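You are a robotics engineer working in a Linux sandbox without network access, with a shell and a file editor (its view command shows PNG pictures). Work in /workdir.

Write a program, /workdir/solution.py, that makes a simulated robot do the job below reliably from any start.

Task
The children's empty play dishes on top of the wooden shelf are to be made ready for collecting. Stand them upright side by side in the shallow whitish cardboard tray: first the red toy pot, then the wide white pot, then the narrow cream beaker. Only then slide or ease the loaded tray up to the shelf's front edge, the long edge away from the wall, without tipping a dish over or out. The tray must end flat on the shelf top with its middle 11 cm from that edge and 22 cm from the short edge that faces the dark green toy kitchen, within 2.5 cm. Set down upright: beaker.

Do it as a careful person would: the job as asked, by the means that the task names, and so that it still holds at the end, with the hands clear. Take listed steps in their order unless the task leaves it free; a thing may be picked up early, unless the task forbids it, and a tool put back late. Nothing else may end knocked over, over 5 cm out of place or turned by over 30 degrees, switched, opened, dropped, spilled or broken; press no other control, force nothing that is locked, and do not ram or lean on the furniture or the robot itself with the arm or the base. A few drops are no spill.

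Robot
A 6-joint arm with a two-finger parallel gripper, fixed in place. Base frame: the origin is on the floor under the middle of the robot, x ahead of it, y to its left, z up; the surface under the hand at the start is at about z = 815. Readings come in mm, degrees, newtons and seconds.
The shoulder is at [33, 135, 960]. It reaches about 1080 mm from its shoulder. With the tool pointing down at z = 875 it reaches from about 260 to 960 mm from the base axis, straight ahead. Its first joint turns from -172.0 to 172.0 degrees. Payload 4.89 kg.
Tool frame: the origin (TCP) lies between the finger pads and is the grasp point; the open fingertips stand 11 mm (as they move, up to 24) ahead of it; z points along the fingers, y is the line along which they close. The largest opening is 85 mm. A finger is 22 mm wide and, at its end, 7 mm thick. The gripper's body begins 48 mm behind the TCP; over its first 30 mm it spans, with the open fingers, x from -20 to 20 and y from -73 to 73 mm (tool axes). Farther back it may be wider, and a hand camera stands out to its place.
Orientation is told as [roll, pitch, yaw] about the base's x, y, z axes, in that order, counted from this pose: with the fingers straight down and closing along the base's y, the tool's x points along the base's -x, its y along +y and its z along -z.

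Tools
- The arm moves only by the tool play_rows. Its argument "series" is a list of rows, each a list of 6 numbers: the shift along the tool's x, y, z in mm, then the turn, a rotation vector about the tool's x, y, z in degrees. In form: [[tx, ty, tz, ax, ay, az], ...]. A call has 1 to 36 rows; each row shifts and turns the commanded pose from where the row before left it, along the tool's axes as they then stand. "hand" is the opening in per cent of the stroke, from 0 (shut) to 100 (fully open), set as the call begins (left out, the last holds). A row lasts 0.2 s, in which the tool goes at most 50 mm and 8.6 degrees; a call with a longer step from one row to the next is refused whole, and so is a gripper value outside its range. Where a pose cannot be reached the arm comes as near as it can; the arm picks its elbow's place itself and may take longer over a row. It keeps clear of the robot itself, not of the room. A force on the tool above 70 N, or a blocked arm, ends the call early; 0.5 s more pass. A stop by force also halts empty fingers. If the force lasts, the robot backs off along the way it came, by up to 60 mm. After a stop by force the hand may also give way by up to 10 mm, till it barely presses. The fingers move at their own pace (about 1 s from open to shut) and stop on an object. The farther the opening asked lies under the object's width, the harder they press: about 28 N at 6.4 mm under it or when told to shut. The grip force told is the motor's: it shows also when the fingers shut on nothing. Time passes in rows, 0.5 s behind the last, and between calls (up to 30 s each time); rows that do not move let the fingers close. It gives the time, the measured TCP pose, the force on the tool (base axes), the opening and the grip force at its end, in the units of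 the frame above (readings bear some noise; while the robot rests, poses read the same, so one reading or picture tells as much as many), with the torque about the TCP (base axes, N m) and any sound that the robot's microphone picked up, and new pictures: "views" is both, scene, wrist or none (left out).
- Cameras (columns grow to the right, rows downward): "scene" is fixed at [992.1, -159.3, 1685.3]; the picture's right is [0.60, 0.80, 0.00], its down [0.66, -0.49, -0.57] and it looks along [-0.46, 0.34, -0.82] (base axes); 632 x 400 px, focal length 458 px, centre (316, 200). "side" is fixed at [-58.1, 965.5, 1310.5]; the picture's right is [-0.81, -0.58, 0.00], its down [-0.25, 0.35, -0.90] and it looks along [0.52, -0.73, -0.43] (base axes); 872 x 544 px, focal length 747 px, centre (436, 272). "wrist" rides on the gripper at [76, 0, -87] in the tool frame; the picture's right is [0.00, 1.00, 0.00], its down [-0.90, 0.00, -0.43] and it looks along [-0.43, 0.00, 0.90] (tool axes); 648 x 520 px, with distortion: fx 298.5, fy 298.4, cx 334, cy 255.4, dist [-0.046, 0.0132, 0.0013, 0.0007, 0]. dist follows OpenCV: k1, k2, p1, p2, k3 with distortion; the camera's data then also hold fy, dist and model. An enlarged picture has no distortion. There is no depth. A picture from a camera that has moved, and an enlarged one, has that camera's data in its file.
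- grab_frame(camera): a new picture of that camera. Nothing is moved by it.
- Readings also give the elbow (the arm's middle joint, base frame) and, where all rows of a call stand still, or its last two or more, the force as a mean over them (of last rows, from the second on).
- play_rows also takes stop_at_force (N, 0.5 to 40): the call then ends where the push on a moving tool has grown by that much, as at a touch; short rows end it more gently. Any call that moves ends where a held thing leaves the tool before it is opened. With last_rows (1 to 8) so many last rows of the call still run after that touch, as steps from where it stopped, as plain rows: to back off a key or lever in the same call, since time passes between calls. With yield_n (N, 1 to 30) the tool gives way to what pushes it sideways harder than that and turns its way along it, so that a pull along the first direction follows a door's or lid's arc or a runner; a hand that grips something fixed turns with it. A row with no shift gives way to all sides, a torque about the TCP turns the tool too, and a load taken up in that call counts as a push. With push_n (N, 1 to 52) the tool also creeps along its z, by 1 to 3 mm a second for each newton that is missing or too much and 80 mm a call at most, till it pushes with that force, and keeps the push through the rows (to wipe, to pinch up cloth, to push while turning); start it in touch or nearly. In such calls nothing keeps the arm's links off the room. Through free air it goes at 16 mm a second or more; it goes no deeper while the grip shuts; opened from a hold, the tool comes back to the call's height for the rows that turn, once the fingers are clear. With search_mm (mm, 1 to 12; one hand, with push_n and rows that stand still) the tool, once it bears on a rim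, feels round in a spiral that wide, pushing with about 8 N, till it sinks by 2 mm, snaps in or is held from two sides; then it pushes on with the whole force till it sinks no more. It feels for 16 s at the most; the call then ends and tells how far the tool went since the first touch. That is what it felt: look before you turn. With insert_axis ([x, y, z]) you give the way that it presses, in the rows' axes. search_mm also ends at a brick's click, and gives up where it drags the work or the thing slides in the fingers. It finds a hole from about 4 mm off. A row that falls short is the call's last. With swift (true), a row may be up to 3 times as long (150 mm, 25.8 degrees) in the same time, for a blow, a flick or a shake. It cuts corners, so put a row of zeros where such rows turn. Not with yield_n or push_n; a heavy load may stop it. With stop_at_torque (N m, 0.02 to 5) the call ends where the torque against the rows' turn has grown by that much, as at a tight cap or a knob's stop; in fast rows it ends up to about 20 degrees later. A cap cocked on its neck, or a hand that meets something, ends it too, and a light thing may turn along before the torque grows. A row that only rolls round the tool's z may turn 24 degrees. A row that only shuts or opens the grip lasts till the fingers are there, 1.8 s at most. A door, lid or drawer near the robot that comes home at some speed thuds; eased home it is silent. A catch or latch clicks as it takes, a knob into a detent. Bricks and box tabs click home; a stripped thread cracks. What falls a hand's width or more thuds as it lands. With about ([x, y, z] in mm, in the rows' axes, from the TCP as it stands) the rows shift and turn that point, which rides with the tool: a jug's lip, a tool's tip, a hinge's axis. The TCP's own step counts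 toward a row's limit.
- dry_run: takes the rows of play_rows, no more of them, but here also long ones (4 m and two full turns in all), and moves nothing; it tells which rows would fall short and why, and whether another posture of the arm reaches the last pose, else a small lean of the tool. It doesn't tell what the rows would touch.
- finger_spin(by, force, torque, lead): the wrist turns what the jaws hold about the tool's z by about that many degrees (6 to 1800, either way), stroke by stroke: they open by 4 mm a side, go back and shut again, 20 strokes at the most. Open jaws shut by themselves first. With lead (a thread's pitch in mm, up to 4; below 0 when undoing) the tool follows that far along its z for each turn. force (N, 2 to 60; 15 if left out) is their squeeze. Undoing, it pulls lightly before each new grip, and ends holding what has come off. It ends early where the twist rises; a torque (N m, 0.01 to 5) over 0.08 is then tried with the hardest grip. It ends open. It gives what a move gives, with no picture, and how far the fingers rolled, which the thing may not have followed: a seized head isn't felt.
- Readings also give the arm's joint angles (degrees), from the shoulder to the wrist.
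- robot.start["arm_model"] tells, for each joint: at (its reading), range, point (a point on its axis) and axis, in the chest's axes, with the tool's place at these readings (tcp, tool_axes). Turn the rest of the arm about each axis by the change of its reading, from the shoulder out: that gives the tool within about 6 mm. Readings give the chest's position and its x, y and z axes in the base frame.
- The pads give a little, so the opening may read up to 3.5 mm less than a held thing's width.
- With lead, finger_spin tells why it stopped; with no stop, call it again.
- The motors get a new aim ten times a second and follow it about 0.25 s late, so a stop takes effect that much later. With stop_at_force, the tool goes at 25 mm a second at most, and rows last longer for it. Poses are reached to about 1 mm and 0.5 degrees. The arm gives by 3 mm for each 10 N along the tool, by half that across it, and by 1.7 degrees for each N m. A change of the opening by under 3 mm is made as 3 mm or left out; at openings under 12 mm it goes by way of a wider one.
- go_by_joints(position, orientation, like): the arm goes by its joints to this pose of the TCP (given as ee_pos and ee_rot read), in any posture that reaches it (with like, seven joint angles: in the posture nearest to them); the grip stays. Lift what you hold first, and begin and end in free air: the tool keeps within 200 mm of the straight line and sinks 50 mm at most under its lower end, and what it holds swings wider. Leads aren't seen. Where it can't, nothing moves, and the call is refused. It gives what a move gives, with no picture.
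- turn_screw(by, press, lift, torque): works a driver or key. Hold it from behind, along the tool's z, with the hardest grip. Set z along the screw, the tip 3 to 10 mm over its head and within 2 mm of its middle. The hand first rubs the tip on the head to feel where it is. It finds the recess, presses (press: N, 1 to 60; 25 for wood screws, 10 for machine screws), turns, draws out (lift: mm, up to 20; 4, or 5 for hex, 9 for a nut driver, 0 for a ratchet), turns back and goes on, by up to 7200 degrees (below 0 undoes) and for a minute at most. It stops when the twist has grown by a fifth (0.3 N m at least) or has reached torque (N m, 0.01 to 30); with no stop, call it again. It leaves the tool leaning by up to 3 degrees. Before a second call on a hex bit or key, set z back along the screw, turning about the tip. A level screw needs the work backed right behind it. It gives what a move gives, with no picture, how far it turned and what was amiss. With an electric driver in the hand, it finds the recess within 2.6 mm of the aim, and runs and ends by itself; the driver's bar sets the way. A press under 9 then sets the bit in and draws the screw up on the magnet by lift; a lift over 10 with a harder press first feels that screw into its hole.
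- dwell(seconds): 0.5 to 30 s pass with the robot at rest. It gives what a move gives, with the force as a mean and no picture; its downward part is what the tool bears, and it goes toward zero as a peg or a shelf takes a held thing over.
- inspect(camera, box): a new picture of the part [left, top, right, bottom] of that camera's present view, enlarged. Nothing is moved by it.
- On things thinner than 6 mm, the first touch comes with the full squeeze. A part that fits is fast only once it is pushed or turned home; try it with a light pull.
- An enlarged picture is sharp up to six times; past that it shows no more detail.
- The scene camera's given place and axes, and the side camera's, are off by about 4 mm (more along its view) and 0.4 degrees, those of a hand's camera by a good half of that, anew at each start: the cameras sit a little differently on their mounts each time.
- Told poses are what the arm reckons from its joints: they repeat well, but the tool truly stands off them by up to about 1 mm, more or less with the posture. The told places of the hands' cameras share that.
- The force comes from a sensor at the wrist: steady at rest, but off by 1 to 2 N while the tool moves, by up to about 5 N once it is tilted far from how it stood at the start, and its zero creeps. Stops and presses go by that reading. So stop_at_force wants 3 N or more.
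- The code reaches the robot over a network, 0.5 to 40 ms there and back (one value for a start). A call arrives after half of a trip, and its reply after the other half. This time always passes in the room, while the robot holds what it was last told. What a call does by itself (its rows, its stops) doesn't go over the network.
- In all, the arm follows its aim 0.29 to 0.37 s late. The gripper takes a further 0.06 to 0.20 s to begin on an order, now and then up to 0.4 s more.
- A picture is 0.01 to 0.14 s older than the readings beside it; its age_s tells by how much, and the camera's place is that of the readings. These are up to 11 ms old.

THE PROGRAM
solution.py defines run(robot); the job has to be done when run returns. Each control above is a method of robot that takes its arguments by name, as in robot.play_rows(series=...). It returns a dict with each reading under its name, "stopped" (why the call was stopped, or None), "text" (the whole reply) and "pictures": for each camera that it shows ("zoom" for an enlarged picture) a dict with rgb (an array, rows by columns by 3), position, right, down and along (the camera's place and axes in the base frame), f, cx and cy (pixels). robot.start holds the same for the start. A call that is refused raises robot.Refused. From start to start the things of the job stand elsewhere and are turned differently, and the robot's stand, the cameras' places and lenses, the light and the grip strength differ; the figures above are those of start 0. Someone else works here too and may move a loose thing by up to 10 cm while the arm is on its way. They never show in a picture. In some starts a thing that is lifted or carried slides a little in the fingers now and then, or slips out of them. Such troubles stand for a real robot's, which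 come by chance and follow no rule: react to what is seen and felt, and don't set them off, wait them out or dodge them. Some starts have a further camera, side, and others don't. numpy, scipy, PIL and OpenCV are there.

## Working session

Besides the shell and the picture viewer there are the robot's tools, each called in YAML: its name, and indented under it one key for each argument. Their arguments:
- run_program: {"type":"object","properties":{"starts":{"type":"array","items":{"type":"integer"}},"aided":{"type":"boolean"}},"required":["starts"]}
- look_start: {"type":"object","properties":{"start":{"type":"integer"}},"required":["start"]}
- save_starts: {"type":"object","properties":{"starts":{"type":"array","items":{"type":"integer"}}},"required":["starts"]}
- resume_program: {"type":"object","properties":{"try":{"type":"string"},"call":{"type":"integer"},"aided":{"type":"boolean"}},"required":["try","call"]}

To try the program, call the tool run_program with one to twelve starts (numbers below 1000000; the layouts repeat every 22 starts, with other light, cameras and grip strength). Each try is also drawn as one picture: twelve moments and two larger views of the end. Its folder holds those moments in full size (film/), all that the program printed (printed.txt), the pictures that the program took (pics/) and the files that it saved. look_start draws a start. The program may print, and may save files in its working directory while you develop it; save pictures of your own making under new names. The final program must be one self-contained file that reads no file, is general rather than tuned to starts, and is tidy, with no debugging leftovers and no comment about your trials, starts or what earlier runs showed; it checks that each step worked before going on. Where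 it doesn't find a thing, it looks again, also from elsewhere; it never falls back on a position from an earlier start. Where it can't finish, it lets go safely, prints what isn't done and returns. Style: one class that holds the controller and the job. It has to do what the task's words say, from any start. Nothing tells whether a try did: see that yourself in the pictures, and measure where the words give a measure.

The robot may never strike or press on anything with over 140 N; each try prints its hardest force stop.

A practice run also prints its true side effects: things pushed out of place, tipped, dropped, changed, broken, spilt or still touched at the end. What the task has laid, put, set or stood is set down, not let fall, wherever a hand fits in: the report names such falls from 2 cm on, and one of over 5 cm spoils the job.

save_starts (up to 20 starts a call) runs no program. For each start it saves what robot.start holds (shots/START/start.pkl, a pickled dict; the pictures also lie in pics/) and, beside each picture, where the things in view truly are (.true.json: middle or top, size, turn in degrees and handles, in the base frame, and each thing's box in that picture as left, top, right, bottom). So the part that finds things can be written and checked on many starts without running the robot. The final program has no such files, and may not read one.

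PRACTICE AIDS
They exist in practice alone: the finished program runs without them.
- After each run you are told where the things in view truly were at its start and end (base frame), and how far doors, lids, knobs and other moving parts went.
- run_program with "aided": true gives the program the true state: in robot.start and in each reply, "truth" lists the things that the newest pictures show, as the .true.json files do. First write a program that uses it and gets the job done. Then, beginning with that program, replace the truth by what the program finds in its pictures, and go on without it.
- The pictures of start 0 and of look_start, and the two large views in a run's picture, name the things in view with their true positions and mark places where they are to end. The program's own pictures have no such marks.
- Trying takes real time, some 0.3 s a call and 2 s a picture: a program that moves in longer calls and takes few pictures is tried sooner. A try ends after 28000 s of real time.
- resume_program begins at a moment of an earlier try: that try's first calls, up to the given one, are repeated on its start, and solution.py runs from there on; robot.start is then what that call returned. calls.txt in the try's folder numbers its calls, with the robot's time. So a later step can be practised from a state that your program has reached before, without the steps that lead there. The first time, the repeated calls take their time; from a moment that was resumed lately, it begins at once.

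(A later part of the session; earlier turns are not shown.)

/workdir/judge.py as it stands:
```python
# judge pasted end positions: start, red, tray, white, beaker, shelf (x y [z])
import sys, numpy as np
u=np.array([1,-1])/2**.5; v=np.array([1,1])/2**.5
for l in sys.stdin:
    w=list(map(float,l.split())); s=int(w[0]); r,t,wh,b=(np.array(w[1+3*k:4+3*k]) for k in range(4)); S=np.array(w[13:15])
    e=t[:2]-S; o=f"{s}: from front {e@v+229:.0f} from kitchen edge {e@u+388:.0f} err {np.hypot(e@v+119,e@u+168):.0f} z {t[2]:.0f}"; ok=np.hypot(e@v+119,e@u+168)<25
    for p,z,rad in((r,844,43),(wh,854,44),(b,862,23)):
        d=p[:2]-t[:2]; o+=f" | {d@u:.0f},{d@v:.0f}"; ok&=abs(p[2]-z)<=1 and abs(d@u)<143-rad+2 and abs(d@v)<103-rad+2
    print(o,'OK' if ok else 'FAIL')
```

```bash
cd /workdir && python3 judge.py <<'E'
2000 408 291 844 373 372 831 373 396 854 274 412 862 578 342
2001 377 332 844 341 413 831 343 438 854 244 455 862 542 377
2002 415 297 844 377 376 831 381 403 854 278 415 862 578 342
2003 443 328 844 408 409 831 408 433 854 308 450 862 613 377
2004 416 301 844 376 379 831 380 407 854 278 421 862 578 342
2005 447 402 844 409 482 831 410 507 854 312 521 862 613 448
2006 474 291 844 442 374 831 439 397 854 343 415 862 648 342
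2007 479 291 844 444 374 831 445 401 854 345 416 862 648 342
2008 413 377 844 377 449 831 376 482 854 276 497 862 578 413
2009 426 347 844 409 412 831 407 453 854 306 454 862 613 377
2010 436 323 844 404 408 831 399 435 854 304 446 862 613 377
E
sed -n 330,680p solution.py
```

```text
2000: from front 105 from kitchen edge 222 err 5 z 831 | 82,-33 | -17,17 | -98,-42 OK
2001: from front 112 from kitchen edge 220 err 2 z 831 | 83,-32 | -16,19 | -98,-39 OK
2002: from front 111 from kitchen edge 222 err 2 z 831 | 83,-29 | -16,22 | -98,-42 OK
2003: from front 107 from kitchen edge 220 err 3 z 831 | 82,-33 | -17,17 | -100,-42 OK
2004: from front 112 from kitchen edge 219 err 3 z 831 | 83,-27 | -17,23 | -99,-40 OK
2005: from front 109 from kitchen edge 220 err 1 z 831 | 83,-30 | -17,18 | -96,-41 OK
2006: from front 106 from kitchen edge 220 err 4 z 831 | 81,-36 | -18,14 | -99,-41 OK
2007: from front 107 from kitchen edge 221 err 3 z 831 | 83,-34 | -18,20 | -100,-40 OK
2008: from front 112 from kitchen edge 220 err 2 z 831 | 76,-25 | -24,23 | -105,-37 OK
2009: from front 109 from kitchen edge 219 err 1 z 831 | 58,-34 | -30,28 | -103,-43 OK
2010: from front 103 from kitchen edge 218 err 7 z 831 | 83,-37 | -23,16 | -98,-44 OK

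def filled(view, points, colour):
    """The share of each row of points that shows the colour."""
    where = pixels(view, points)
    shown = sample(view.free, where)
    return (shown * sample(view.colours[colour], where)).sum(-1) / (shown.sum(-1) + 0.5)


def agreement(view, outline, colour, blur):
    """How well each of a batch of outlines lies on the picture's edges and on its own colour."""
    rays = outline.points - view.eye
    planes = np.cross(rays, outline.steps)
    inward = np.sign((planes * (outline.middle - view.eye)[:, None]).sum(-1, keepdims=True))
    normals = unit(planes @ view.axes[:, :2]) * inward
    weights = outline.weights * norm(planes, axis=-1) / np.square(rays).sum(-1)
    where = pixels(view, outline.points)
    shown = weights * sample(view.free, where)
    field = sample(edge_field(view, blur), where)
    edge = field[..., 0] * (normals[..., 0] ** 2 - normals[..., 1] ** 2)
    edge += field[..., 1] * 2 * normals[..., 0] * normals[..., 1]
    own, reach = view.colours[colour], normals * (1.0 + 1.5 * blur)
    border = outline.outer * (sample(own, where + reach) - sample(own, where - reach))
    counted = 0.7 * shown.sum(1) + 0.3 * weights.sum(1) + 1e-9
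    score = (shown * (edge + 0.3 * border)).sum(1) / counted
    return Record(score=score + 0.4 * (filled(view, outline.inside, colour) - 1),
                  shown=shown.sum(1) / (weights.sum(1) + 1e-9))


# ---------------------------------------------------------------- outlines

def dish_inside(dish, poses):
    levels = [(0.8 * dish.rim, dish.height), (0.4 * dish.rim, dish.height), (0.8 * dish.foot, 4.0)]
    return place(poses, np.vstack([ring(7) * radius + z * UP for radius, z in levels]))


def dish_outline(dish, poses, eye):
    """The visible edges of a tapered open pot: rim, foot, floor and the two sides."""
    local = np.einsum("nji,nj->ni", poses[:, :3, :3], eye - poses[:, :3, 3])
    aside, above = np.hypot(local[:, :1], local[:, 1:2]), local[:, 2:]
    facing = poses @ pose(yaw=np.degrees(np.arctan2(local[:, 1], local[:, 0])))
    limit = (dish.foot + (dish.rim - dish.foot) * above / dish.height) / (aside + 1e-6)
    parts = []

    def circle(count, radius, z, weight, outer):
        radii = np.broadcast_to(radius, (len(poses), count))[..., None]
        steps = np.cross(UP, ring(count)) * radii * 2 * np.pi / count
        parts.append((ring(count) * radii + z * UP, steps, weight, outer))

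    near, open_to_view = ring(40)[:, 0] > limit, above > dish.height
    circle(40, dish.rim - dish.wall * (near & open_to_view), dish.height,
           near | open_to_view, near ^ open_to_view)
    near = ring(24)[:, 0] > limit
    circle(24, dish.foot, 0.0, near | (above < 0), near ^ (above < 0))
    radius, z = dish.floor
    share = (dish.height - z) / np.maximum(above - z, 1e-6)
    through = np.hypot((1 - share) * radius * ring(24)[:, 0] + share * aside,
                       (1 - share) * radius * ring(24)[:, 1]) < dish.rim - 1.5 * dish.wall
    circle(24, radius, z, 0.5 * (through & open_to_view), np.zeros_like(through))
    cosine, shares = np.clip(limit, -1, 1), (np.arange(6)[:, None] + 0.5) / 6
    for side in (-1, 1):
        out = np.stack([cosine, side * np.sqrt(1 - cosine ** 2), 0 * cosine], -1)
        line = out * (dish.rim - dish.foot) + dish.height * UP
        shown = np.repeat(np.abs(limit) < 1, 6, 1)
        parts.append((out * dish.foot + shares * line, np.repeat(line / 6, 6, 1), shown, shown))
    points, steps, weights, outer = (np.concatenate(part, 1) for part in zip(*parts))
    return Record(points=place(facing, points), weights=weights, outer=outer,
                  steps=steps @ np.swapaxes(facing[:, :3, :3], 1, 2),
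                  middle=place(poses, UP[None] * dish.height / 2)[:, 0],
                  inside=dish_inside(dish, poses))


def handle_outline(dish, poses):
    points, _, steps = rectangle(np.array([dish.handles, HANDLE.half_width]), 30)
    keep = np.abs(points[:, 0]) > dish.rim + 2
    level = (dish.height - HANDLE.depth) * UP
    along = np.linspace(dish.rim + 5, dish.handles - 4, 3)
    inside = grid(np.append(-along, along), [-6, 0, 6], [0]) + level
    return Record(points=place(poses, points[keep] + level), weights=1.0, outer=1.0,
                  steps=steps[keep] @ np.swapaxes(poses[:, :3, :3], 1, 2),
                  middle=place(poses, level[None])[:, 0], inside=place(poses, inside))


def box_inside(half, z, poses):
    points = grid(np.linspace(-0.92, 0.92, 7) * half[0], np.linspace(-0.9, 0.9, 5) * half[1], [z])
    return place(poses, points)


def tray_outline(poses, eye):
    """The tray's silhouette, and the inner lip of each wall whose outer face shows."""
    points, normals, steps = rectangle(TRAY.half, 16)
    local = np.einsum("nji,nj->ni", poses[:, :3, :3], eye - poses[:, :3, 3])
    near = ((local[:, None] - points) * normals).sum(-1) > 0
    lips = points + TRAY.height * UP - TRAY.wall * normals * near[..., None]
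    feet = np.broadcast_to(points, lips.shape)
    return Record(points=place(poses, np.concatenate([lips, feet], 1)),
                  steps=np.vstack([steps, steps]) @ np.swapaxes(poses[:, :3, :3], 1, 2),
                  weights=np.hstack([np.ones_like(near), near]), outer=np.hstack([~near, near]),
                  middle=poses[:, :3, 3] + UP * TRAY.height / 2,
                  inside=box_inside(TRAY.half, TRAY.height, poses))


def shelf_outline(poses):
    points, _, steps = rectangle(SHELF.half, 40)
    return Record(points=place(poses, points), weights=1.0, outer=1.0, middle=poses[:, :3, 3],
                  steps=steps @ np.swapaxes(poses[:, :3, :3], 1, 2),
                  inside=box_inside(SHELF.half, 0.0, poses))


# ---------------------------------------------------------------- finding the shelf

def level_fit(merit, start, spread):
    """Shift and turn a pose on its level plane till merit(poses) is greatest."""
    def moved(rows):
        return start @ pose(rows[..., 0], rows[..., 1], yaw=rows[..., 2])
    return moved(climb(lambda rows: merit(moved(rows)), spread))


def wooden_area(view):
    """1 within the hull of the largest wooden patch, -1 outside it, 0 where hidden."""
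    wood = (view.colours["wood"] * view.free > 0.5).astype(np.uint8)
    wood = cv2.morphologyEx(wood, cv2.MORPH_OPEN, np.ones((3, 3), np.uint8))
    patches = cv2.findContours(wood, cv2.RETR_EXTERNAL, cv2.CHAIN_APPROX_SIMPLE)[0]
    area = -np.ones_like(view.free)
    if patches:
        cv2.fillConvexPoly(area, cv2.convexHull(max(patches, key=cv2.contourArea)), 1.0)
    return area * view.free


def rough_shelf(views):
    """The shelf top as the rectangle within reach that is wood inside and something else outside."""
    areas = [wooden_area(view) for view in views]

    def wooden(poses, margin):
        points = place(poses, rectangle(SHELF.half + margin, 10)[0])
        return np.mean([sample(area, pixels(view, points)) for view, area in zip(views, areas)], (0, 2))

    def merit(poses, *bands):
        return sum(wooden(poses, -band) - wooden(poses, band) for band in bands)

    candidates = pose(z=SHELF.top) @ raster([1000, 1000], 40, np.arange(0, 180, 10))
    shelf = candidates[np.argmax(merit(candidates, 50))]
    for spread in ([30, 30, 6], [10, 10, 2]):
        shelf = level_fit(lambda poses: merit(poses, 30, 8), shelf, spread)
    y_points_away_from_robot = shelf[:2, 1] @ shelf[:2, 3] > 0
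    return shelf if y_points_away_from_robot else shelf @ pose(yaw=180)


def exact_shelf(views, shelf):
    """The shelf top fitted to its edges, and its score."""
    def merit(poses, blur):
        return np.mean([agreement(view, shelf_outline(poses), "wood", blur).score for view in views], 0)

    for blur, spread in ((4.0, [12, 12, 1.5]), (1.0, [3, 3, 0.4])):
        shelf = level_fit(lambda poses: merit(poses, blur), shelf, spread)
    return shelf, merit(shelf[None], 1.0)[0]


def colour_cast(views, shelf):
    """How far the shelf's colour in these views lies from that of wood."""
    points = place(shelf, grid(np.linspace(-330, 330, 40), np.linspace(-180, 100, 20), [0]))
    shades = [sample(view.chroma, where)[sample(view.free, where) > 0.9]
              for view in views for where in [pixels(view, points)]]
    return np.median(np.vstack(shades), 0) - COLOURS["wood"]


def green_beyond(view, shelf, end):
    """The share of green in what is seen past one short edge (-1 or 1) of the shelf."""
    green = (view.chroma[..., 0] < -0.25) & (view.chroma[..., 1] > -0.15)
    points = grid(end * (SHELF.half[0] + np.arange(30, 300, 20)), np.arange(-200, 300, 20), [0])
    return sample(green * view.free, pixels(view, place(shelf, points))).mean()


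# ---------------------------------------------------------------- finding the tray and the dishes

def fit(view, thing, poses, size):
    """The agreement of a thing at these poses with the view, blurred to about this size."""
    blur = blur_for(view, poses[0, 2, 3] + thing.height / 2, size)
    if thing is TRAY:
        return agreement(view, tray_outline(poses, view.eye), "pale", blur)
    return agreement(view, dish_outline(thing, poses, view.eye), thing.colour, blur)


def sighting(view, thing, where):
    """A pose with its score; it is clear if the thing is seen almost whole and not too much aslant."""
    agreed, sight_line = fit(view, thing, where[None], 0.7), view.eye - where[:3, 3]
    return Record(pose=where, score=agreed.score[0],
                  clear=agreed.shown[0] > 0.72 and norm(sight_line[:2]) < SLANT * sight_line[2])


def best_of(sightings):
    return max(sightings, key=lambda seen: seen.score)


def distinct(poses, merits, count, apart):
    """The best few poses that lie apart from each other."""
    chosen = []
    while len(chosen) < count and np.isfinite(merits).any():
        chosen.append(poses[np.argmax(merits)])
        merits = np.where(distance(poses, chosen[-1]) < apart, -np.inf, merits)
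    return chosen


def refine_tray(view, tray):
    for size, spread in ((3.0, [5, 5, 2]), (0.7, [2, 2, 0.6])):
        tray = level_fit(lambda poses: fit(view, TRAY, poses, size).score, tray, spread)
    return sighting(view, TRAY, tray)


def tray_mismatch(view, tray, shelf):
    """At how many points wood shows just inside the tray's outline, or something pale just outside it."""
    def count(colour, free, points):
        rays = points - view.eye
        ground = view.eye + rays * (SHELF.top - view.eye[2]) / rays[:, 2:]
        on_shelf = (np.abs(place(inv(shelf), ground)[:, :2]) < SHELF.half - MOVED).all(1)
        steep = norm(rays[:, :2], axis=1) < -SLANT * rays[:, 2]
        shown = view.colours[colour] * cv2.erode(free, np.ones((9, 9), np.uint8))
        return np.sum(on_shelf & steep & (sample(shown, pixels(view, points)) > 0.7))

    inside, around = (rectangle(TRAY.half + margin, 36)[0] for margin in (-MOVED, MOVED + 4))
    box = grid([-1, 1], [-1, 1], [0, 1]) * [*(TRAY.half + MOVED - 4), TRAY.height]
    return (count("wood", view.free, place(tray, inside))
            + count("pale", covered(view, [place(tray, box)]).free,
                    place(tray, np.vstack([around, around + TRAY.height * UP]))))


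def find_tray(view, shelf, earlier):
    """The tray's best sighting, near its earlier place or anywhere on the shelf."""
    poses = shelf @ raster(SHELF.half - 70, 12, np.arange(-90, 90, 7.5))
    where = pixels(view, box_inside(TRAY.half, TRAY.height, poses))
    wood, pale = (sample(view.colours[name] * view.free, where).mean(1) for name in ("wood", "pale"))
    poses = poses[np.argsort(3 * wood - pale)[:2500]]
    starts = distinct(poses, fit(view, TRAY, poses, 5.0).score, 3, 15)
    if earlier is not None:
        starts.append(earlier)
    seen = best_of(refine_tray(view, start) for start in starts)
    seen.clear = seen.clear and tray_mismatch(view, seen.pose, shelf) < MISMATCH
    return seen


def adjust_dish(view, dish, start, spread, settle=lambda poses: poses):
    """Shift a dish and sway it about its rim, by about spread (x, y, z, roll, pitch), till it fits."""
    def moved(rows):
        x, y, z, roll, pitch = np.moveaxis(rows, -1, 0)
        sway = pose(z=dish.height, roll=roll, pitch=pitch) @ pose(z=-dish.height)
        return settle(pose(x, y, z) @ start @ sway)

    for size, scale in ((2.0, 1.0), (0.7, 0.4)):
        start = moved(climb(lambda rows: fit(view, dish, moved(rows), size).score, scale * np.array(spread)))
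    return sighting(view, dish, start)


def refine_dish(view, dish, start, tray):
    """The dish near start: settled, unless it fits clearly better leaning on the tray's wall."""
    sway = 5.0 * (tilt(start) > ON_SIDE)
    seen = adjust_dish(view, dish, start, [3, 3, 0, sway, sway], lambda poses: settled(dish, poses, tray))
    if tray is None or distance_from(TRAY, place(inv(tray) @ start, dish_hull(dish))).min() > 15:
        return seen
    leaning = adjust_dish(view, dish, start, [3, 3, 0, 7, 7], lambda poses: resting(dish, poses, tray))
    return leaning if UPRIGHT < tilt(leaning.pose) < 80 and leaning.score > seen.score + 0.08 else seen


def find_slide(view, dish, tool, gripped):
    """How a dish, first seen at gripped in the tool frame, has since slid and swung between the pads."""
    def slides(rows):
        return pose(x=rows[..., 0], z=rows[..., 1], pitch=rows[..., 2])

    def merit(rows, size):
        return fit(view, dish, tool @ slides(rows) @ gripped, size).score - 0.003 * norm(rows, axis=-1)

    rows = grid(np.arange(-8, 9, 2), np.arange(-8, 26, 2), np.arange(-28, 29, 4))
    start = rows[np.argmax(merit(rows, 0.7))]
    return slides(start + climb(lambda offsets: merit(start + offsets, 0.7), [1, 1, 2]))


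def search_standing(view, dish, shelf, tray):
    """The best sighting of a dish standing anywhere on the shelf."""
    poses = settled(dish, shelf @ raster(SHELF.half + [30, 0], 5), tray)
    poses = poses[np.argsort(-filled(view, dish_inside(dish, poses), dish.colour))[:3500]]
    starts = distinct(poses, fit(view, dish, poses, 3.0).score, 2, 10)
    return best_of(refine_dish(view, dish, start, tray) for start in starts)


def search_fallen(view, dish, shelf, tray):
    """The best sighting of a dish leaning or lying anywhere on the shelf."""
    middles = shelf @ pose(z=dish.rim) @ raster(SHELF.half, 8)
    shares = filled(view, place(middles, ring(8) * 0.6 * dish.foot), dish.colour)
    middles = middles[np.argsort(-shares)[:1100]]
    starts = []
    for pitch in (30, 55, 86):
        turns = pose(pitch=pitch, yaw=np.arange(0, 360, 15)) @ pose(z=-dish.height / 2)
        poses = resting(dish, (middles[:, None] @ turns).reshape(-1, 4, 4), tray)
        poses = poses[np.argsort(-filled(view, dish_inside(dish, poses), dish.colour))[:8000]]
        starts += distinct(poses, fit(view, dish, poses, 4.0).score, 3, 15)
    return best_of(refine_dish(view, dish, start, tray) for start in starts)


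def turn_to_handles(view, dish, start, earlier):
    """The pose turned about its axis till x runs through the handles, as seen or else as before."""
    poses = start @ pose(yaw=np.arange(-90.0, 90.0))
    blur = blur_for(view, start[2, 3] + dish.height, 1.5)
    scores = agreement(view, handle_outline(dish, poses), dish.colour, blur).score
    if scores.max() < FOUND and earlier is not None:
        scores = np.abs(poses[:, :3, 0] @ earlier[:3, 0])
    return poses[np.argmax(scores)]


def find_dish(view, dish, shelf, tray, earlier, may_have_fallen):
    """A dish's best sighting: near its earlier place, else standing or lying anywhere on the shelf."""
    seen = None if earlier is None else refine_dish(view, dish, earlier, tray)
    for search in (search_standing, search_fallen) if may_have_fallen else (search_standing,):
        if seen is None or seen.score < SURE or tilt(seen.pose) > UPRIGHT:
            other = search(view, dish, shelf, tray)
            seen = other if seen is None or other.score > seen.score + 0.05 else seen
    if dish.handles:
        seen.pose = turn_to_handles(view, dish, seen.pose, earlier)
    return seen


# ---------------------------------------------------------------- the controller and the job

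class TrayJob:
    """Surveys the shelf, does the next step that is due, and repeats that till all is done.

    A step that doesn't go as expected raises RuntimeError; the hand then backs off and the
    next round starts from what is really there.
    """

    def __init__(self, robot):
        self.robot = robot
        self.read(robot.start)
        self.shoulder = np.add(robot.start["chest position"], robot.start["arm_model"]["point"][0])
        self.cast = np.zeros(2)
        self.shelf = self.goal = None
        self.at = {}
        self.held = None
        self.jaws = SPAN
        self.setbacks = 0
        self.undone = "finding the shelf, loading the dishes and sliding the tray"

    # ------------------------------------------------------------ the job

    def run(self):
        for _ in range(ROUNDS):
            try:
                if not self.next_step():
                    print("Done: the dishes stand in the tray, and the tray is at the front edge.")
                    return
            except (RuntimeError, self.robot.Refused) as trouble:
                print(f"Setback: {trouble}.")
                self.setbacks += 1
                self.back_off()
```

```bash
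cd /workdir && sed -n 680,1033p solution.py
```

```text
                self.back_off()
        self.give_up()

    def next_step(self):
        """Look at the shelf and do the step that is due; False if none is left."""
        if self.goal is None:
            self.find_shelf()
        if self.held:
            self.set_down(self.shelf_spots)
        self.survey()
        waiting = [dish for dish in DISHES if not self.is_loaded(dish)]
        self.undone = ", ".join([f"loading the {dish.name}" for dish in waiting] + ["sliding the tray"])
        if waiting:
            self.load(waiting[0])
        elif distance(self.at[TRAY.name], self.goal) > TOLERANCE:
            self.slide_tray()
        else:
            return False
        return True

    def is_loaded(self, dish):
        where = self.at[dish.name]
        return tilt(where) < UPRIGHT and in_tray(self.at[TRAY.name], where, dish.foot - 8)

    def load(self, dish):
        """Stand a dish in the tray; one that has fallen over is first stood on the shelf."""
        into_tray = tilt(self.at[dish.name]) < UPRIGHT
        spots = self.tray_spots if into_tray else self.shelf_spots
        grip = self.grasp(dish, lambda: self.choose_grip(dish, spots))
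        seen = adjust_dish(self.hand_view(), dish, self.tool @ inv(grip), [3, 3, 3, 4, 4])
        self.held = Record(dish=dish, gripped=inv(grip), pose=inv(grip), seen=inv(self.tool) @ seen.pose)
        del self.at[dish.name]
        self.go(self.at_carry_height(self.tool), step=9)
        self.watch_held()
        self.set_down(spots, into_tray)

    def set_down(self, spots, into_tray=False):
        """Carry the held dish low to the best of the spots, lower it till it touches, and let go."""
        dish = self.held.dish
        self.travel(self.at_carry_height(self.choose_landing(spots)))
        view = self.watch_held()
        if into_tray:
            self.confirm(TRAY, view)
        landing = self.choose_landing(spots)
        self.travel(self.at_carry_height(landing))
        self.move(pose(z=-18) @ landing, step=4, stop_at_force=4)
        self.require(self.is_gripping(), f"the {dish.name} slipped out of the fingers")
        self.require(abs(self.tool[2, 3] - landing[2, 3]) < 15, f"the {dish.name} did not land properly")
        self.at[dish.name] = settled(dish, self.tool @ self.held.pose, self.at[TRAY.name])
        self.held = None
        self.let_go()

    def at_carry_height(self, tool):
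        """The tool's pose raised or lowered till the held dish just clears the tray's wall."""
        lowest = place(tool @ self.held.pose, dish_hull(self.held.dish))[:, 2].min()
        return pose(z=SHELF.top + CARRY_HEIGHT - lowest) @ tool

    def slide_tray(self):
        """Pinch the tray's wall and draw the tray over the shelf top to its goal."""
        grip = self.grasp(TRAY, self.choose_tray_grip)
        start = self.tool @ inv(grip)
        start = pose(start[0, 3], start[1, 3], SHELF.top, yaw=heading(start))
        shift = self.goal @ inv(start)
        self.go(shift @ self.tool, step=12, stop_at_force=20)
        self.require(self.is_gripping(), "the tray slipped out of the fingers")
        self.at = {name: shift @ where for name, where in self.at.items()}
        self.let_go()

    def grasp(self, thing, choose_grip):
        """Close in on a thing by stages, looking at each, and grip it; gives the tool's pose in its frame."""
        self.travel(self.at[thing.name] @ choose_grip() @ pose(z=-STAND_OFF), opening=thing.jaws.open)
        self.jaws = thing.jaws
        view = self.hand_view()
        self.update(view, DISHES)
        self.confirm(thing, view)
        grip = choose_grip()
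        self.travel(self.at[thing.name] @ grip @ pose(z=-38))
        grasp = self.confirm(thing, self.hand_view()) @ self.at[thing.name] @ grip
        self.go(grasp @ pose(z=-36), grasp, step=10, stop_at_force=6)
        self.confirm(thing, self.hand_view())
        self.set_opening(thing.jaws.shut)
        self.require(self.is_gripping(), f"the fingers missed the {thing.name}")
        return grip

    def let_go(self):
        self.set_opening(self.jaws.loose)
        self.go(self.tool @ pose(z=-STAND_OFF), step=20)

    def back_off(self):
        """After a setback: keep a held dish low; otherwise loosen the fingers and rise clear."""
        if self.held and self.is_gripping():
            self.move(self.at_carry_height(self.tool), step=9)
            return
        self.held = None
        if self.opening < self.jaws.loose - 3:
            self.set_opening(self.jaws.loose)
        rise = SHELF.top + 190 - self.tool[2, 3]
        if rise > 0:
            self.move(self.tool @ pose(z=-rise), step=15)

    def give_up(self):
        """Set down whatever is still held, and tell what is left to do."""
        if self.held:
            try:
                self.set_down(self.shelf_spots)
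            except (RuntimeError, self.robot.Refused):
                self.move(pose(z=-2 * CARRY_HEIGHT) @ self.tool, step=4, stop_at_force=4)
                self.held = None
                self.back_off()
        print(f"Not done: {self.undone}.")

    @staticmethod
    def require(condition, trouble):
        if not condition:
            raise RuntimeError(trouble)

    # ------------------------------------------------------------ seeing

    def snapshot(self):
        """A new picture from the hand camera, and the parts of the hand that stand in its way."""
        picture = self.robot.grab_frame(camera="wrist")["pictures"]["wrist"]
        return picture, [place(self.tool, part) for part in hand_parts(self.opening)]

    def hand_view(self):
        picture, hand = self.snapshot()
        return covered(prepare(picture, self.cast), hand)

    def lookout(self, shelf, along, yaw=0.0, lower=0.0):
        """A pose from which the hand camera looks across the shelf toward the wall."""
        return shelf @ pose(along, -85, LOOKOUT_HEIGHT - lower, yaw=90 + yaw) @ POINTING_DOWN

    def find_shelf(self):
        """Find the shelf top and the end at which the kitchen stands, and from them the tray's goal."""
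        self.cast = np.zeros(2)
        self.go(pose(z=SHELF.top + LOOKOUT_HEIGHT - self.tool[2, 3]) @ self.tool, opening=STROKE)
        scene = prepare(self.robot.grab_frame(camera="scene")["pictures"]["scene"])
        self.move(self.lookout(rough_shelf([scene, self.hand_view()]), 0))
        shelf = rough_shelf([scene, self.hand_view()])
        snapshots = []
        for along in (-180, 150):
            self.move(self.lookout(shelf, along, yaw=self.variation(20)))
            snapshots.append(self.snapshot())
        self.cast = colour_cast([covered(prepare(picture), hand) for picture, hand in snapshots], shelf)
        views = [covered(prepare(picture, self.cast), hand) for picture, hand in snapshots]
        shelf, score = exact_shelf(views, rough_shelf(views))
        self.require(score > FOUND, "the shelf's edges were not found")
        left, right = (max(green_beyond(view, shelf, end) for view in views) for end in (-1, 1))
        self.require(abs(left - right) > 0.04, "the green kitchen was not found")
        self.shelf = shelf
        self.goal = shelf @ pose(np.sign(right - left) * (SHELF.half[0] - FROM_KITCHEN_EDGE),
                                 FROM_FRONT_EDGE - SHELF.half[1])

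    def survey(self):
        """Look from above, from as many places as it takes to see every thing clearly."""
        alongs = [(inv(self.shelf) @ where)[0, 3] for where in self.at.values()] or [150]
        middle = np.clip((min(alongs) + max(alongs)) / 2, -180, 150)
        lookouts = [(middle, 0, 0), (-180, 0, 30), (150, 0, 30), (0, -35, 60), (180, 30, 90), (-200, 30, 90)]
        wanted = THINGS
        for along, yaw, lower in lookouts:
            self.travel(self.lookout(self.shelf, along, yaw, lower), opening=STROKE)
            wanted = self.update(self.hand_view(), wanted, thorough=True)
            if not wanted:
                return
        raise RuntimeError("could not find the " + " and the ".join(thing.name for thing in wanted))

    def update(self, view, things, thorough=False):
        """Renew the places of the things that the view shows clearly; gives the other things.

        A thorough look also searches for fallen dishes and for things whose last place is out of view.
        """
        unseen = []
        for thing in things:
            own_view, earlier = self.unobstructed(view, thing), self.at.get(thing.name)
            seen = None
            if thorough or sighting(own_view, thing, earlier).clear:
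                seen = (find_tray(own_view, self.shelf, earlier) if thing is TRAY else
                        find_dish(own_view, thing, self.shelf, self.at.get(TRAY.name), earlier, thorough))
            if seen and seen.clear and seen.score > (FOUND if tilt(seen.pose) < UPRIGHT else SURE):
                self.at[thing.name] = seen.pose
            else:
                unseen.append(thing)
        return unseen

    def unobstructed(self, view, thing):
        """The view without what the dishes in front of a thing hide."""
        own = self.at.get(thing.name)
        limit = np.inf if thing is TRAY or own is None else norm(own[:2, 3] - view.eye[:2])
        return covered(view, [place(where, dish_hull(dish, 4)) for dish, where in self.known(DISHES, thing)
                              if norm(where[:2, 3] - view.eye[:2]) < limit])

    def confirm(self, thing, view):
        """Check that a thing is still in its place; gives the slight shift with which a dish is seen."""
        view, earlier = self.unobstructed(view, thing), self.at[thing.name]
        if thing is TRAY:
            allowed = MISMATCH + 3 * self.setbacks
            self.require(tray_mismatch(view, earlier, self.shelf) < allowed, "the tray has moved")
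            return np.eye(4)
        seen = refine_dish(view, thing, earlier, self.at[TRAY.name])
        shift = ((seen.pose - earlier) @ pose(z=thing.height))[:3, 3]
        self.require(seen.score > FAIR and norm(shift) < MOVED, f"the {thing.name} has moved")
        return pose(*shift)

    def watch_held(self):
        """Check that the dish is still held and follow it if it has slid; gives the view round it."""
        held, view = self.held, self.hand_view()
        self.require(self.is_gripping(), f"the {held.dish.name} slipped out of the fingers")
        slide = find_slide(view, held.dish, self.tool, held.seen)
        if sighting(view, held.dish, self.tool @ slide @ held.seen).score > FOUND:
            held.pose = slide @ held.gripped
        return covered(view, [place(self.tool @ slide @ held.seen, dish_hull(held.dish, 4))])

    # ------------------------------------------------------------ planning

    def known(self, things, but=None):
        """Those of the things whose place is known, each with its pose."""
        return [(each, self.at[each.name]) for each in things if each is not but and each.name in self.at]

    def variation(self, size):
        """An angle that changes with each setback, so that a step isn't repeated in just the same way."""
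        return size * (0, -1, 1)[self.setbacks % 3]

    def gap(self, poses, balls, but=None):
        """For each pose, how far the balls stay from the room's wall, the dishes and the tray's walls."""
        points = place(poses, balls[:, :3])
        gaps = SHELF.half[1] + 8 - place(inv(self.shelf), points)[..., 1]
        for thing, where in self.known(THINGS, but):
            gaps = np.minimum(gaps, distance_from(thing, place(inv(where), points)))
        return (gaps - balls[:, 3]).min(-1)

    def hand_merit(self, tools, opening, but=None):
        """How good these tool poses are: roomy, in reach, near upright, the camera away from the wall."""
        balls = np.vstack([hand_balls(opening), (0, 0, -ARM.hand - STAND_OFF, 75)])
        over_shelf = (place(tools, balls[:, :3])[..., 2] - balls[:, 3]).min(-1) - SHELF.top
        gap = np.minimum(self.gap(tools, balls, but), over_shelf)
        drawn_back = tools @ pose(z=-STAND_OFF)
        spare = np.minimum(spare_reach(tools, self.shoulder), spare_reach(drawn_back, self.shoulder))
        level = inv(self.shelf) @ tools @ POINTING_DOWN
        yaw, lean = wrap(heading(level) - 75), tilt(level)
        merit = np.minimum(gap, 15) + 0.2 * np.minimum(spare, 40)
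        merit -= 0.1 * lean + 0.02 * np.abs(yaw - self.variation(50))
        return np.where((gap > 1) & (spare > 0) & (np.abs(yaw) < 88) & (lean < 66), merit, -np.inf)

    def rate_spots(self, dish, poses, costs):
        """Upright poses that leave room round the dish, with their merits."""
        poses = settled(dish, poses, self.at[TRAY.name])
        gaps = self.gap(poses, dish_balls(dish), dish)
        return poses[gaps > 2], (np.minimum(gaps, 15) - costs)[gaps > 2]

    def tray_spots(self, dish):
        """Free spots in the tray, near the dish's own slot, with any handles across the tray."""
        poses = raster(TRAY.half - dish.foot - 8, 10, np.arange(0, 360, 15))
        costs = 0.12 * distance(poses, pose(*dish.slot))
        if dish.handles:
            costs += 0.1 * np.abs(wrap(heading(poses) - 80, 180))
        return self.rate_spots(dish, self.at[TRAY.name] @ poses, costs)

    def shelf_spots(self, dish):
        """Free spots on the shelf, toward its front and well away from the tray."""
        tray, poses = self.at[TRAY.name], self.shelf @ raster(SHELF.half - 75, 30, np.arange(0, 360, 15))
        poses = poses[~in_tray(tray, poses)]
        from_tray = distance_from(TRAY, place(inv(tray), poses[:, :3, 3])) - dish.rim
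        from_front = distance(poses, self.shelf @ pose(self.variation(100), -80))
        return self.rate_spots(dish, poses, 0.03 * from_front - 0.08 * np.minimum(from_tray, 100))

    def landings(self, dish, grip, rated_spots):
        """The tool's poses for setting a dish down on these spots from this grip, and their merits."""
        poses, merits = rated_spots
        self.require(len(poses) > 0, f"there is no room for the {dish.name}")
        return poses @ grip, merits + self.hand_merit(poses @ grip, dish.jaws.loose, dish)

    def choose_landing(self, spots):
        dish = self.held.dish
        tools, merits = self.landings(dish, inv(self.held.pose), spots(dish))
        merits -= 0.01 * (distance(tools, self.tool) + norm(turn(self.tool, tools), axis=-1))
        self.require(np.isfinite(merits.max()), f"the hand has no room to set the {dish.name} down")
        return tools[np.argmax(merits)]

    def choose_grip(self, dish, spots):
        """The grip with the most room both where the dish is and where it is to go."""
        where = self.at[dish.name]
        pitches = [0] if tilt(where) < UPRIGHT else [-62, -50, -40, -20, 0, 20, 40, 50, 62]
        options, costs = dish_grips(dish, pitches)
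        merits = self.hand_merit(where @ options, dish.jaws.open, dish) - costs
        merits -= 0.01 * norm(turn(self.tool, where @ options), axis=-1)
        rated_spots = spots(dish)
        for index in np.flatnonzero(np.isfinite(merits)):
            merits[index] += self.landings(dish, options[index], rated_spots)[1].max()
        self.require(np.isfinite(merits.max()), f"the hand has no room to move the {dish.name}")
        return options[np.argmax(merits)]

    def choose_tray_grip(self):
        """A pinch of the tray's wall, clear of the dishes, best in the middle of the front wall."""
        options, costs = tray_grips()
        merits = self.hand_merit(self.at[TRAY.name] @ options, PINCH.open, TRAY) - costs
        merits[np.isinf(self.hand_merit(self.goal @ options, PINCH.open, TRAY))] = -np.inf
        self.require(np.isfinite(merits.max()), "the hand has no room at the tray's wall")
        return options[np.argmax(merits)]

    def route(self, goal):
        """The corners of a short way to the goal that keeps clear of things: round them, else over them."""
        middle = between(self.tool, goal, [0.5])[0]
        shifts = (self.shelf @ raster(SHELF.half - 55, 55) - middle)[:, :2, 3]
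        over = [pose(z=max(SHELF.top + 210 - end[2, 3], 0)) @ end for end in (self.tool, goal)]
        balls = hand_balls(self.opening)
        if self.held:
            dish = dish_balls(self.held.dish)
            balls = np.vstack([balls, np.hstack([place(self.held.pose, dish[:, :3]), dish[:, 3:]])])

        def cost(corners):
            poses = path([self.tool, *corners], 20)
            return 20 * len(poses) + 600 * np.exp(-np.maximum(self.gap(poses, balls), -20) / 6).sum()

        routes = [(0, [goal]), (900 if self.held else 0, [*over, goal])]
        routes += [(30, [pose(*shift) @ middle, goal]) for shift in shifts]
        return min(routes, key=lambda route: route[0] + cost(route[1]))[1]

    # ------------------------------------------------------------ moving

    def read(self, reply):
        self.tool = pose(*reply["ee_pos"], *reply["ee_rot"]) @ POINTING_DOWN
        self.opening = float(np.clip(reply["gripper_width"], 0, STROKE))

    def is_gripping(self):
        return 1.0 < self.opening - self.jaws.shut < 15.0

    def set_opening(self, opening):
        self.read(self.robot.play_rows(series=[[0.0] * 6], hand=100 * opening / STROKE))

    def move(self, *corners, step=40.0, opening=None, **options):
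        """Move straight through the corners; gives the reason if the robot stopped early."""
        poses = path([self.tool, *corners], step)
        rows = np.hstack([(inv(poses[:-1]) @ poses[1:])[:, :3, 3], turn(poses[:-1], poses[1:])])
        if opening is not None:
            options["hand"] = 100 * opening / STROKE
        for part in np.array_split(rows, (len(rows) + 35) // 36):
            reply = self.robot.play_rows(series=part.tolist(), **options)
            self.read(reply)
            if reply["stopped"]:
                return reply["stopped"]
        return None

    def go(self, *corners, **options):
        """Move, and insist on arriving."""
        stopped = self.move(*corners, **options)
        self.require(distance(self.tool, corners[-1]) < 6, stopped or "the hand fell short")

    def travel(self, goal, opening=None):
        """Go to a pose by a route that keeps clear of things, more gently with a dish in the hand."""
        if distance(self.tool, goal) > 1 or norm(turn(self.tool, goal)) > 1 or opening is not None:
            self.go(*self.route(goal), step=20 if self.held else 40, opening=opening)


def run(robot):
    TrayJob(robot).run()
```

run_program:
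  starts: [2011,2012,2013,2014,2015,2016,2017,2018,2019,2020,2021]
  aided: false

```text
start 2011: the program ran to its end; ended at 131 s after 77 calls; force stops 0; side effects: none; picture: runs/018_start2011/film.png
truly, at the start (base frame, mm): toy pot middle [723.0, 80.0, 840.0], turned 168.0 degrees; white pairs tray middle [841.0, 260.0, 831.0], turned -45.0 degrees; white oil pot middle [590.0, 266.0, 850.0], turned 132.0 degrees; white beaker middle [524.0, 360.0, 858.0], turned -89.0 degrees; pine shelf top top [613.0, 377.0, 815.0], turned -45.0 degrees
truly, at the end (base frame, mm): toy pot middle [441.0, 331.0, 844.0], turned -150.0 degrees; white pairs tray middle [408.0, 409.0, 831.0], turned -45.0 degrees; white oil pot middle [405.0, 440.0, 854.0], turned 73.0 degrees; white beaker middle [306.0, 453.0, 862.0], turned -93.0 degrees; pine shelf top top [613.0, 377.0, 815.0], turned -45.0 degrees
Done: the dishes stand in the tray, and the tray is at the front edge.

start 2012: the program ran to its end; ended at 130 s after 76 calls; force stops 0; side effects: none; picture: runs/018_start2012/film.png
truly, at the start (base frame, mm): toy pot middle [652.0, 165.0, 840.0], turned 134.0 degrees; white pairs tray middle [752.0, 380.0, 831.0], turned -45.0 degrees; white oil pot middle [543.0, 276.0, 850.0], turned 95.0 degrees; white beaker middle [437.0, 414.0, 858.0], turned 81.0 degrees; pine shelf top top [648.0, 412.0, 815.0], turned -45.0 degrees
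truly, at the end (base frame, mm): toy pot middle [479.0, 363.0, 844.0], turned -151.0 degrees; white pairs tray middle [444.0, 445.0, 831.0], turned -45.0 degrees; white oil pot middle [445.0, 471.0, 854.0], turned 93.0 degrees; white beaker middle [345.0, 486.0, 862.0], turned 81.0 degrees; pine shelf top top [648.0, 412.0, 815.0], turned -45.0 degrees
Done: the dishes stand in the tray, and the tray is at the front edge.

start 2013: the program ran to its end; ended at 150 s after 84 calls; force stops 0; side effects: none; picture: runs/018_start2013/film.png
truly, at the start (base frame, mm): toy pot middle [694.0, 166.0, 840.0], turned 120.0 degrees; white pairs tray middle [840.0, 357.0, 831.0], turned -45.0 degrees; white oil pot middle [568.0, 268.0, 850.0], turned -114.0 degrees; white beaker middle [609.0, 417.0, 858.0], turned -171.0 degrees; pine shelf top top [648.0, 413.0, 815.0], turned -45.0 degrees
truly, at the end (base frame, mm): toy pot middle [483.0, 365.0, 844.0], turned -135.0 degrees; white pairs tray middle [445.0, 442.0, 831.0], turned -45.0 degrees; white oil pot middle [446.0, 471.0, 854.0], turned -142.0 degrees; white beaker middle [346.0, 484.0, 862.0], turned -170.0 degrees; pine shelf top top [648.0, 413.0, 815.0], turned -45.0 degrees
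Setback: the white pot has moved.
Done: the dishes stand in the tray, and the tray is at the front edge.

start 2014: the program ran to its end; ended at 138 s after 83 calls; force stops 0; side effects: none; picture: runs/018_start2014/film.png
truly, at the start (base frame, mm): toy pot middle [622.0, 193.0, 840.0], turned -177.0 degrees; white pairs tray middle [763.0, 370.0, 831.0], turned -45.0 degrees; white oil pot middle [448.0, 374.0, 850.0], turned 0.0 degrees; white beaker middle [547.0, 534.0, 858.0], turned 18.0 degrees; pine shelf top top [648.0, 342.0, 815.0], turned -45.0 degrees
truly, at the end (base frame, mm): toy pot middle [481.0, 295.0, 844.0], turned -151.0 degrees; white pairs tray middle [444.0, 375.0, 831.0], turned -45.0 degrees; white oil pot middle [445.0, 404.0, 854.0], turned 0.0 degrees; white beaker middle [346.0, 417.0, 862.0], turned 18.0 degrees; pine shelf top top [648.0, 342.0, 815.0], turned -45.0 degrees
Setback: the red toy pot has moved.
Done: the dishes stand in the tray, and the tray is at the front edge.

start 2015: the program ran to its end; ended at 126 s after 75 calls; force stops 0; side effects: none; picture: runs/018_start2015/film.png
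truly, at the start (base frame, mm): toy pot middle [745.0, 80.0, 840.0], turned 32.0 degrees; white pairs tray middle [840.0, 296.0, 831.0], turned -45.0 degrees; white oil pot middle [560.0, 188.0, 850.0], turned -56.0 degrees; white beaker middle [570.0, 395.0, 858.0], turned 90.0 degrees; pine shelf top top [648.0, 342.0, 815.0], turned -45.0 degrees
truly, at the end (base frame, mm): toy pot middle [480.0, 294.0, 844.0], turned 28.0 degrees; white pairs tray middle [443.0, 376.0, 831.0], turned -44.0 degrees; white oil pot middle [446.0, 401.0, 854.0], turned -26.0 degrees; white beaker middle [346.0, 415.0, 862.0], turned 91.0 degrees; pine shelf top top [648.0, 342.0, 815.0], turned -45.0 degrees
Done: the dishes stand in the tray, and the tray is at the front edge.

start 2016: the program ran to its end; ended at 140 s after 77 calls; force stops 0; side effects: none; picture: runs/018_start2016/film.png
truly, at the start (base frame, mm): toy pot middle [810.0, 103.0, 840.0], turned 50.0 degrees; white pairs tray middle [853.0, 344.0, 831.0], turned -45.0 degrees; white oil pot middle [639.0, 183.0, 850.0], turned 21.0 degrees; white beaker middle [561.0, 391.0, 858.0], turned 1.0 degrees; pine shelf top top [648.0, 412.0, 815.0], turned -45.0 degrees
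truly, at the end (base frame, mm): toy pot middle [467.0, 360.0, 844.0], turned 40.0 degrees; white pairs tray middle [442.0, 448.0, 831.0], turned -45.0 degrees; white oil pot middle [440.0, 472.0, 854.0], turned 90.0 degrees; white beaker middle [342.0, 490.0, 862.0], turned 2.0 degrees; pine shelf top top [648.0, 412.0, 815.0], turned -45.0 degrees
Done: the dishes stand in the tray, and the tray is at the front edge.

start 2017: the program ran to its end; ended at 147 s after 83 calls; force stops 0; side effects: none; picture: runs/018_start2017/film.png
truly, at the start (base frame, mm): toy pot middle [718.0, 74.0, 840.0], turned 161.0 degrees; white pairs tray middle [879.0, 272.0, 831.0], turned -45.0 degrees; white oil pot middle [516.0, 219.0, 850.0], turned -38.0 degrees; white beaker middle [632.0, 412.0, 858.0], turned -3.0 degrees; pine shelf top top [613.0, 377.0, 815.0], turned -45.0 degrees
truly, at the end (base frame, mm): toy pot middle [431.0, 324.0, 844.0], turned -137.0 degrees; white pairs tray middle [408.0, 411.0, 831.0], turned -45.0 degrees; white oil pot middle [406.0, 440.0, 854.0], turned -68.0 degrees; white beaker middle [307.0, 454.0, 862.0], turned -3.0 degrees; pine shelf top top [613.0, 377.0, 815.0], turned -45.0 degrees
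Setback: the white pot has moved.
Done: the dishes stand in the tray, and the tray is at the front edge.

start 2018: the program ran to its end; ended at 125 s after 76 calls; force stops 0; side effects: none; picture: runs/018_start2018/film.png
truly, at the start (base frame, mm): toy pot middle [755.0, 132.0, 840.0], turned -138.0 degrees; white pairs tray middle [839.0, 371.0, 831.0], turned -45.0 degrees; white oil pot middle [593.0, 289.0, 850.0], turned 79.0 degrees; white beaker middle [490.0, 431.0, 858.0], turned -110.0 degrees; pine shelf top top [684.0, 377.0, 815.0], turned -45.0 degrees
truly, at the end (base frame, mm): toy pot middle [514.0, 324.0, 844.0], turned -134.0 degrees; white pairs tray middle [482.0, 412.0, 831.0], turned -45.0 degrees; white oil pot middle [484.0, 438.0, 854.0], turned 154.0 degrees; white beaker middle [385.0, 453.0, 862.0], turned -110.0 degrees; pine shelf top top [684.0, 377.0, 815.0], turned -45.0 degrees
Done: the dishes stand in the tray, and the tray is at the front edge.

start 2019: the program ran to its end; ended at 127 s after 76 calls; force stops 0; side effects: none; picture: runs/018_start2019/film.png
truly, at the start (base frame, mm): toy pot middle [805.0, 80.0, 840.0], turned 121.0 degrees; white pairs tray middle [815.0, 356.0, 831.0], turned -45.0 degrees; white oil pot middle [607.0, 291.0, 850.0], turned -49.0 degrees; white beaker middle [542.0, 404.0, 858.0], turned 30.0 degrees; pine shelf top top [684.0, 377.0, 815.0], turned -45.0 degrees
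truly, at the end (base frame, mm): toy pot middle [517.0, 330.0, 844.0], turned -136.0 degrees; white pairs tray middle [479.0, 411.0, 831.0], turned -45.0 degrees; white oil pot middle [478.0, 439.0, 854.0], turned -90.0 degrees; white beaker middle [382.0, 452.0, 862.0], turned 30.0 degrees; pine shelf top top [684.0, 377.0, 815.0], turned -45.0 degrees
Done: the dishes stand in the tray, and the tray is at the front edge.

start 2020: the program ran to its end; ended at 129 s after 77 calls; force stops 0; side effects: none; picture: runs/018_start2020/film.png
truly, at the start (base frame, mm): toy pot middle [717.0, -40.0, 840.0], turned 115.0 degrees; white pairs tray middle [858.0, 194.0, 831.0], turned -45.0 degrees; white oil pot middle [544.0, 132.0, 850.0], turned 96.0 degrees; white beaker middle [617.0, 330.0, 858.0], turned -90.0 degrees; pine shelf top top [613.0, 306.0, 815.0], turned -45.0 degrees
truly, at the end (base frame, mm): toy pot middle [443.0, 256.0, 844.0], turned 25.0 degrees; white pairs tray middle [409.0, 337.0, 831.0], turned -45.0 degrees; white oil pot middle [407.0, 363.0, 854.0], turned 94.0 degrees; white beaker middle [309.0, 380.0, 862.0], turned -91.0 degrees; pine shelf top top [613.0, 306.0, 815.0], turned -45.0 degrees
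Done: the dishes stand in the tray, and the tray is at the front edge.

start 2021: the program ran to its end; ended at 119 s after 75 calls; force stops 0; side effects: none; picture: runs/018_start2021/film.png
truly, at the start (base frame, mm): toy pot middle [680.0, 194.0, 840.0], turned 35.0 degrees; white pairs tray middle [756.0, 401.0, 831.0], turned -45.0 degrees; white oil pot middle [590.0, 308.0, 850.0], turned 41.0 degrees; white beaker middle [510.0, 449.0, 858.0], turned -90.0 degrees; pine shelf top top [613.0, 377.0, 815.0], turned -45.0 degrees
truly, at the end (base frame, mm): toy pot middle [432.0, 345.0, 844.0], turned 32.0 degrees; white pairs tray middle [411.0, 412.0, 831.0], turned -45.0 degrees; white oil pot middle [415.0, 451.0, 854.0], turned 70.0 degrees; white beaker middle [314.0, 451.0, 862.0], turned -90.0 degrees; pine shelf top top [613.0, 377.0, 815.0], turned -45.0 degrees
Done: the dishes stand in the tray, and the tray is at the front edge.
```

```bash
cd /workdir && python3 judge.py <<'E'
2011 441 331 844 408 409 831 405 440 854 306 453 862 613 377
2012 479 363 844 444 445 831 445 471 854 345 486 862 648 412
2013 483 365 844 445 442 831 446 471 854 346 484 862 648 413
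2014 481 295 844 444 375 831 445 404 854 346 417 862 648 342
2015 480 294 844 443 376 831 446 401 854 346 415 862 648 342
2016 467 360 844 442 448 831 440 472 854 342 490 862 648 412
2017 431 324 844 408 411 831 406 440 854 307 454 862 613 377
2018 514 324 844 482 412 831 484 438 854 385 453 862 684 377
2019 517 330 844 479 411 831 478 439 854 382 452 862 684 377
2020 443 256 844 409 337 831 407 363 854 309 380 862 613 306
2021 432 345 844 411 412 831 415 451 854 314 451 862 613 377
E
cmp solution.py src/main.py && echo same; grep -nE "truth|open\(|imwrite|pickle|np\.load|np\.save" solution.py
```

```text
2011: from front 107 from kitchen edge 220 err 3 z 831 | 78,-32 | -24,20 | -103,-41 OK
2012: from front 108 from kitchen edge 220 err 2 z 831 | 83,-33 | -18,19 | -99,-41 OK
2013: from front 106 from kitchen edge 224 err 6 z 831 | 81,-28 | -20,21 | -100,-40 OK
2014: from front 108 from kitchen edge 220 err 2 z 831 | 83,-30 | -20,21 | -99,-40 OK
2015: from front 108 from kitchen edge 219 err 2 z 831 | 84,-32 | -16,20 | -96,-41 OK
2016: from front 109 from kitchen edge 217 err 3 z 831 | 80,-45 | -18,16 | -100,-41 OK
2017: from front 108 from kitchen edge 219 err 2 z 831 | 78,-45 | -22,19 | -102,-41 OK
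2018: from front 111 from kitchen edge 220 err 1 z 831 | 85,-40 | -17,20 | -98,-40 OK
2019: from front 108 from kitchen edge 219 err 2 z 831 | 84,-30 | -21,19 | -98,-40 OK
2020: from front 107 from kitchen edge 222 err 4 z 831 | 81,-33 | -20,17 | -101,-40 OK
2021: from front 111 from kitchen edge 220 err 1 z 831 | 62,-33 | -25,30 | -96,-41 OK
same
```

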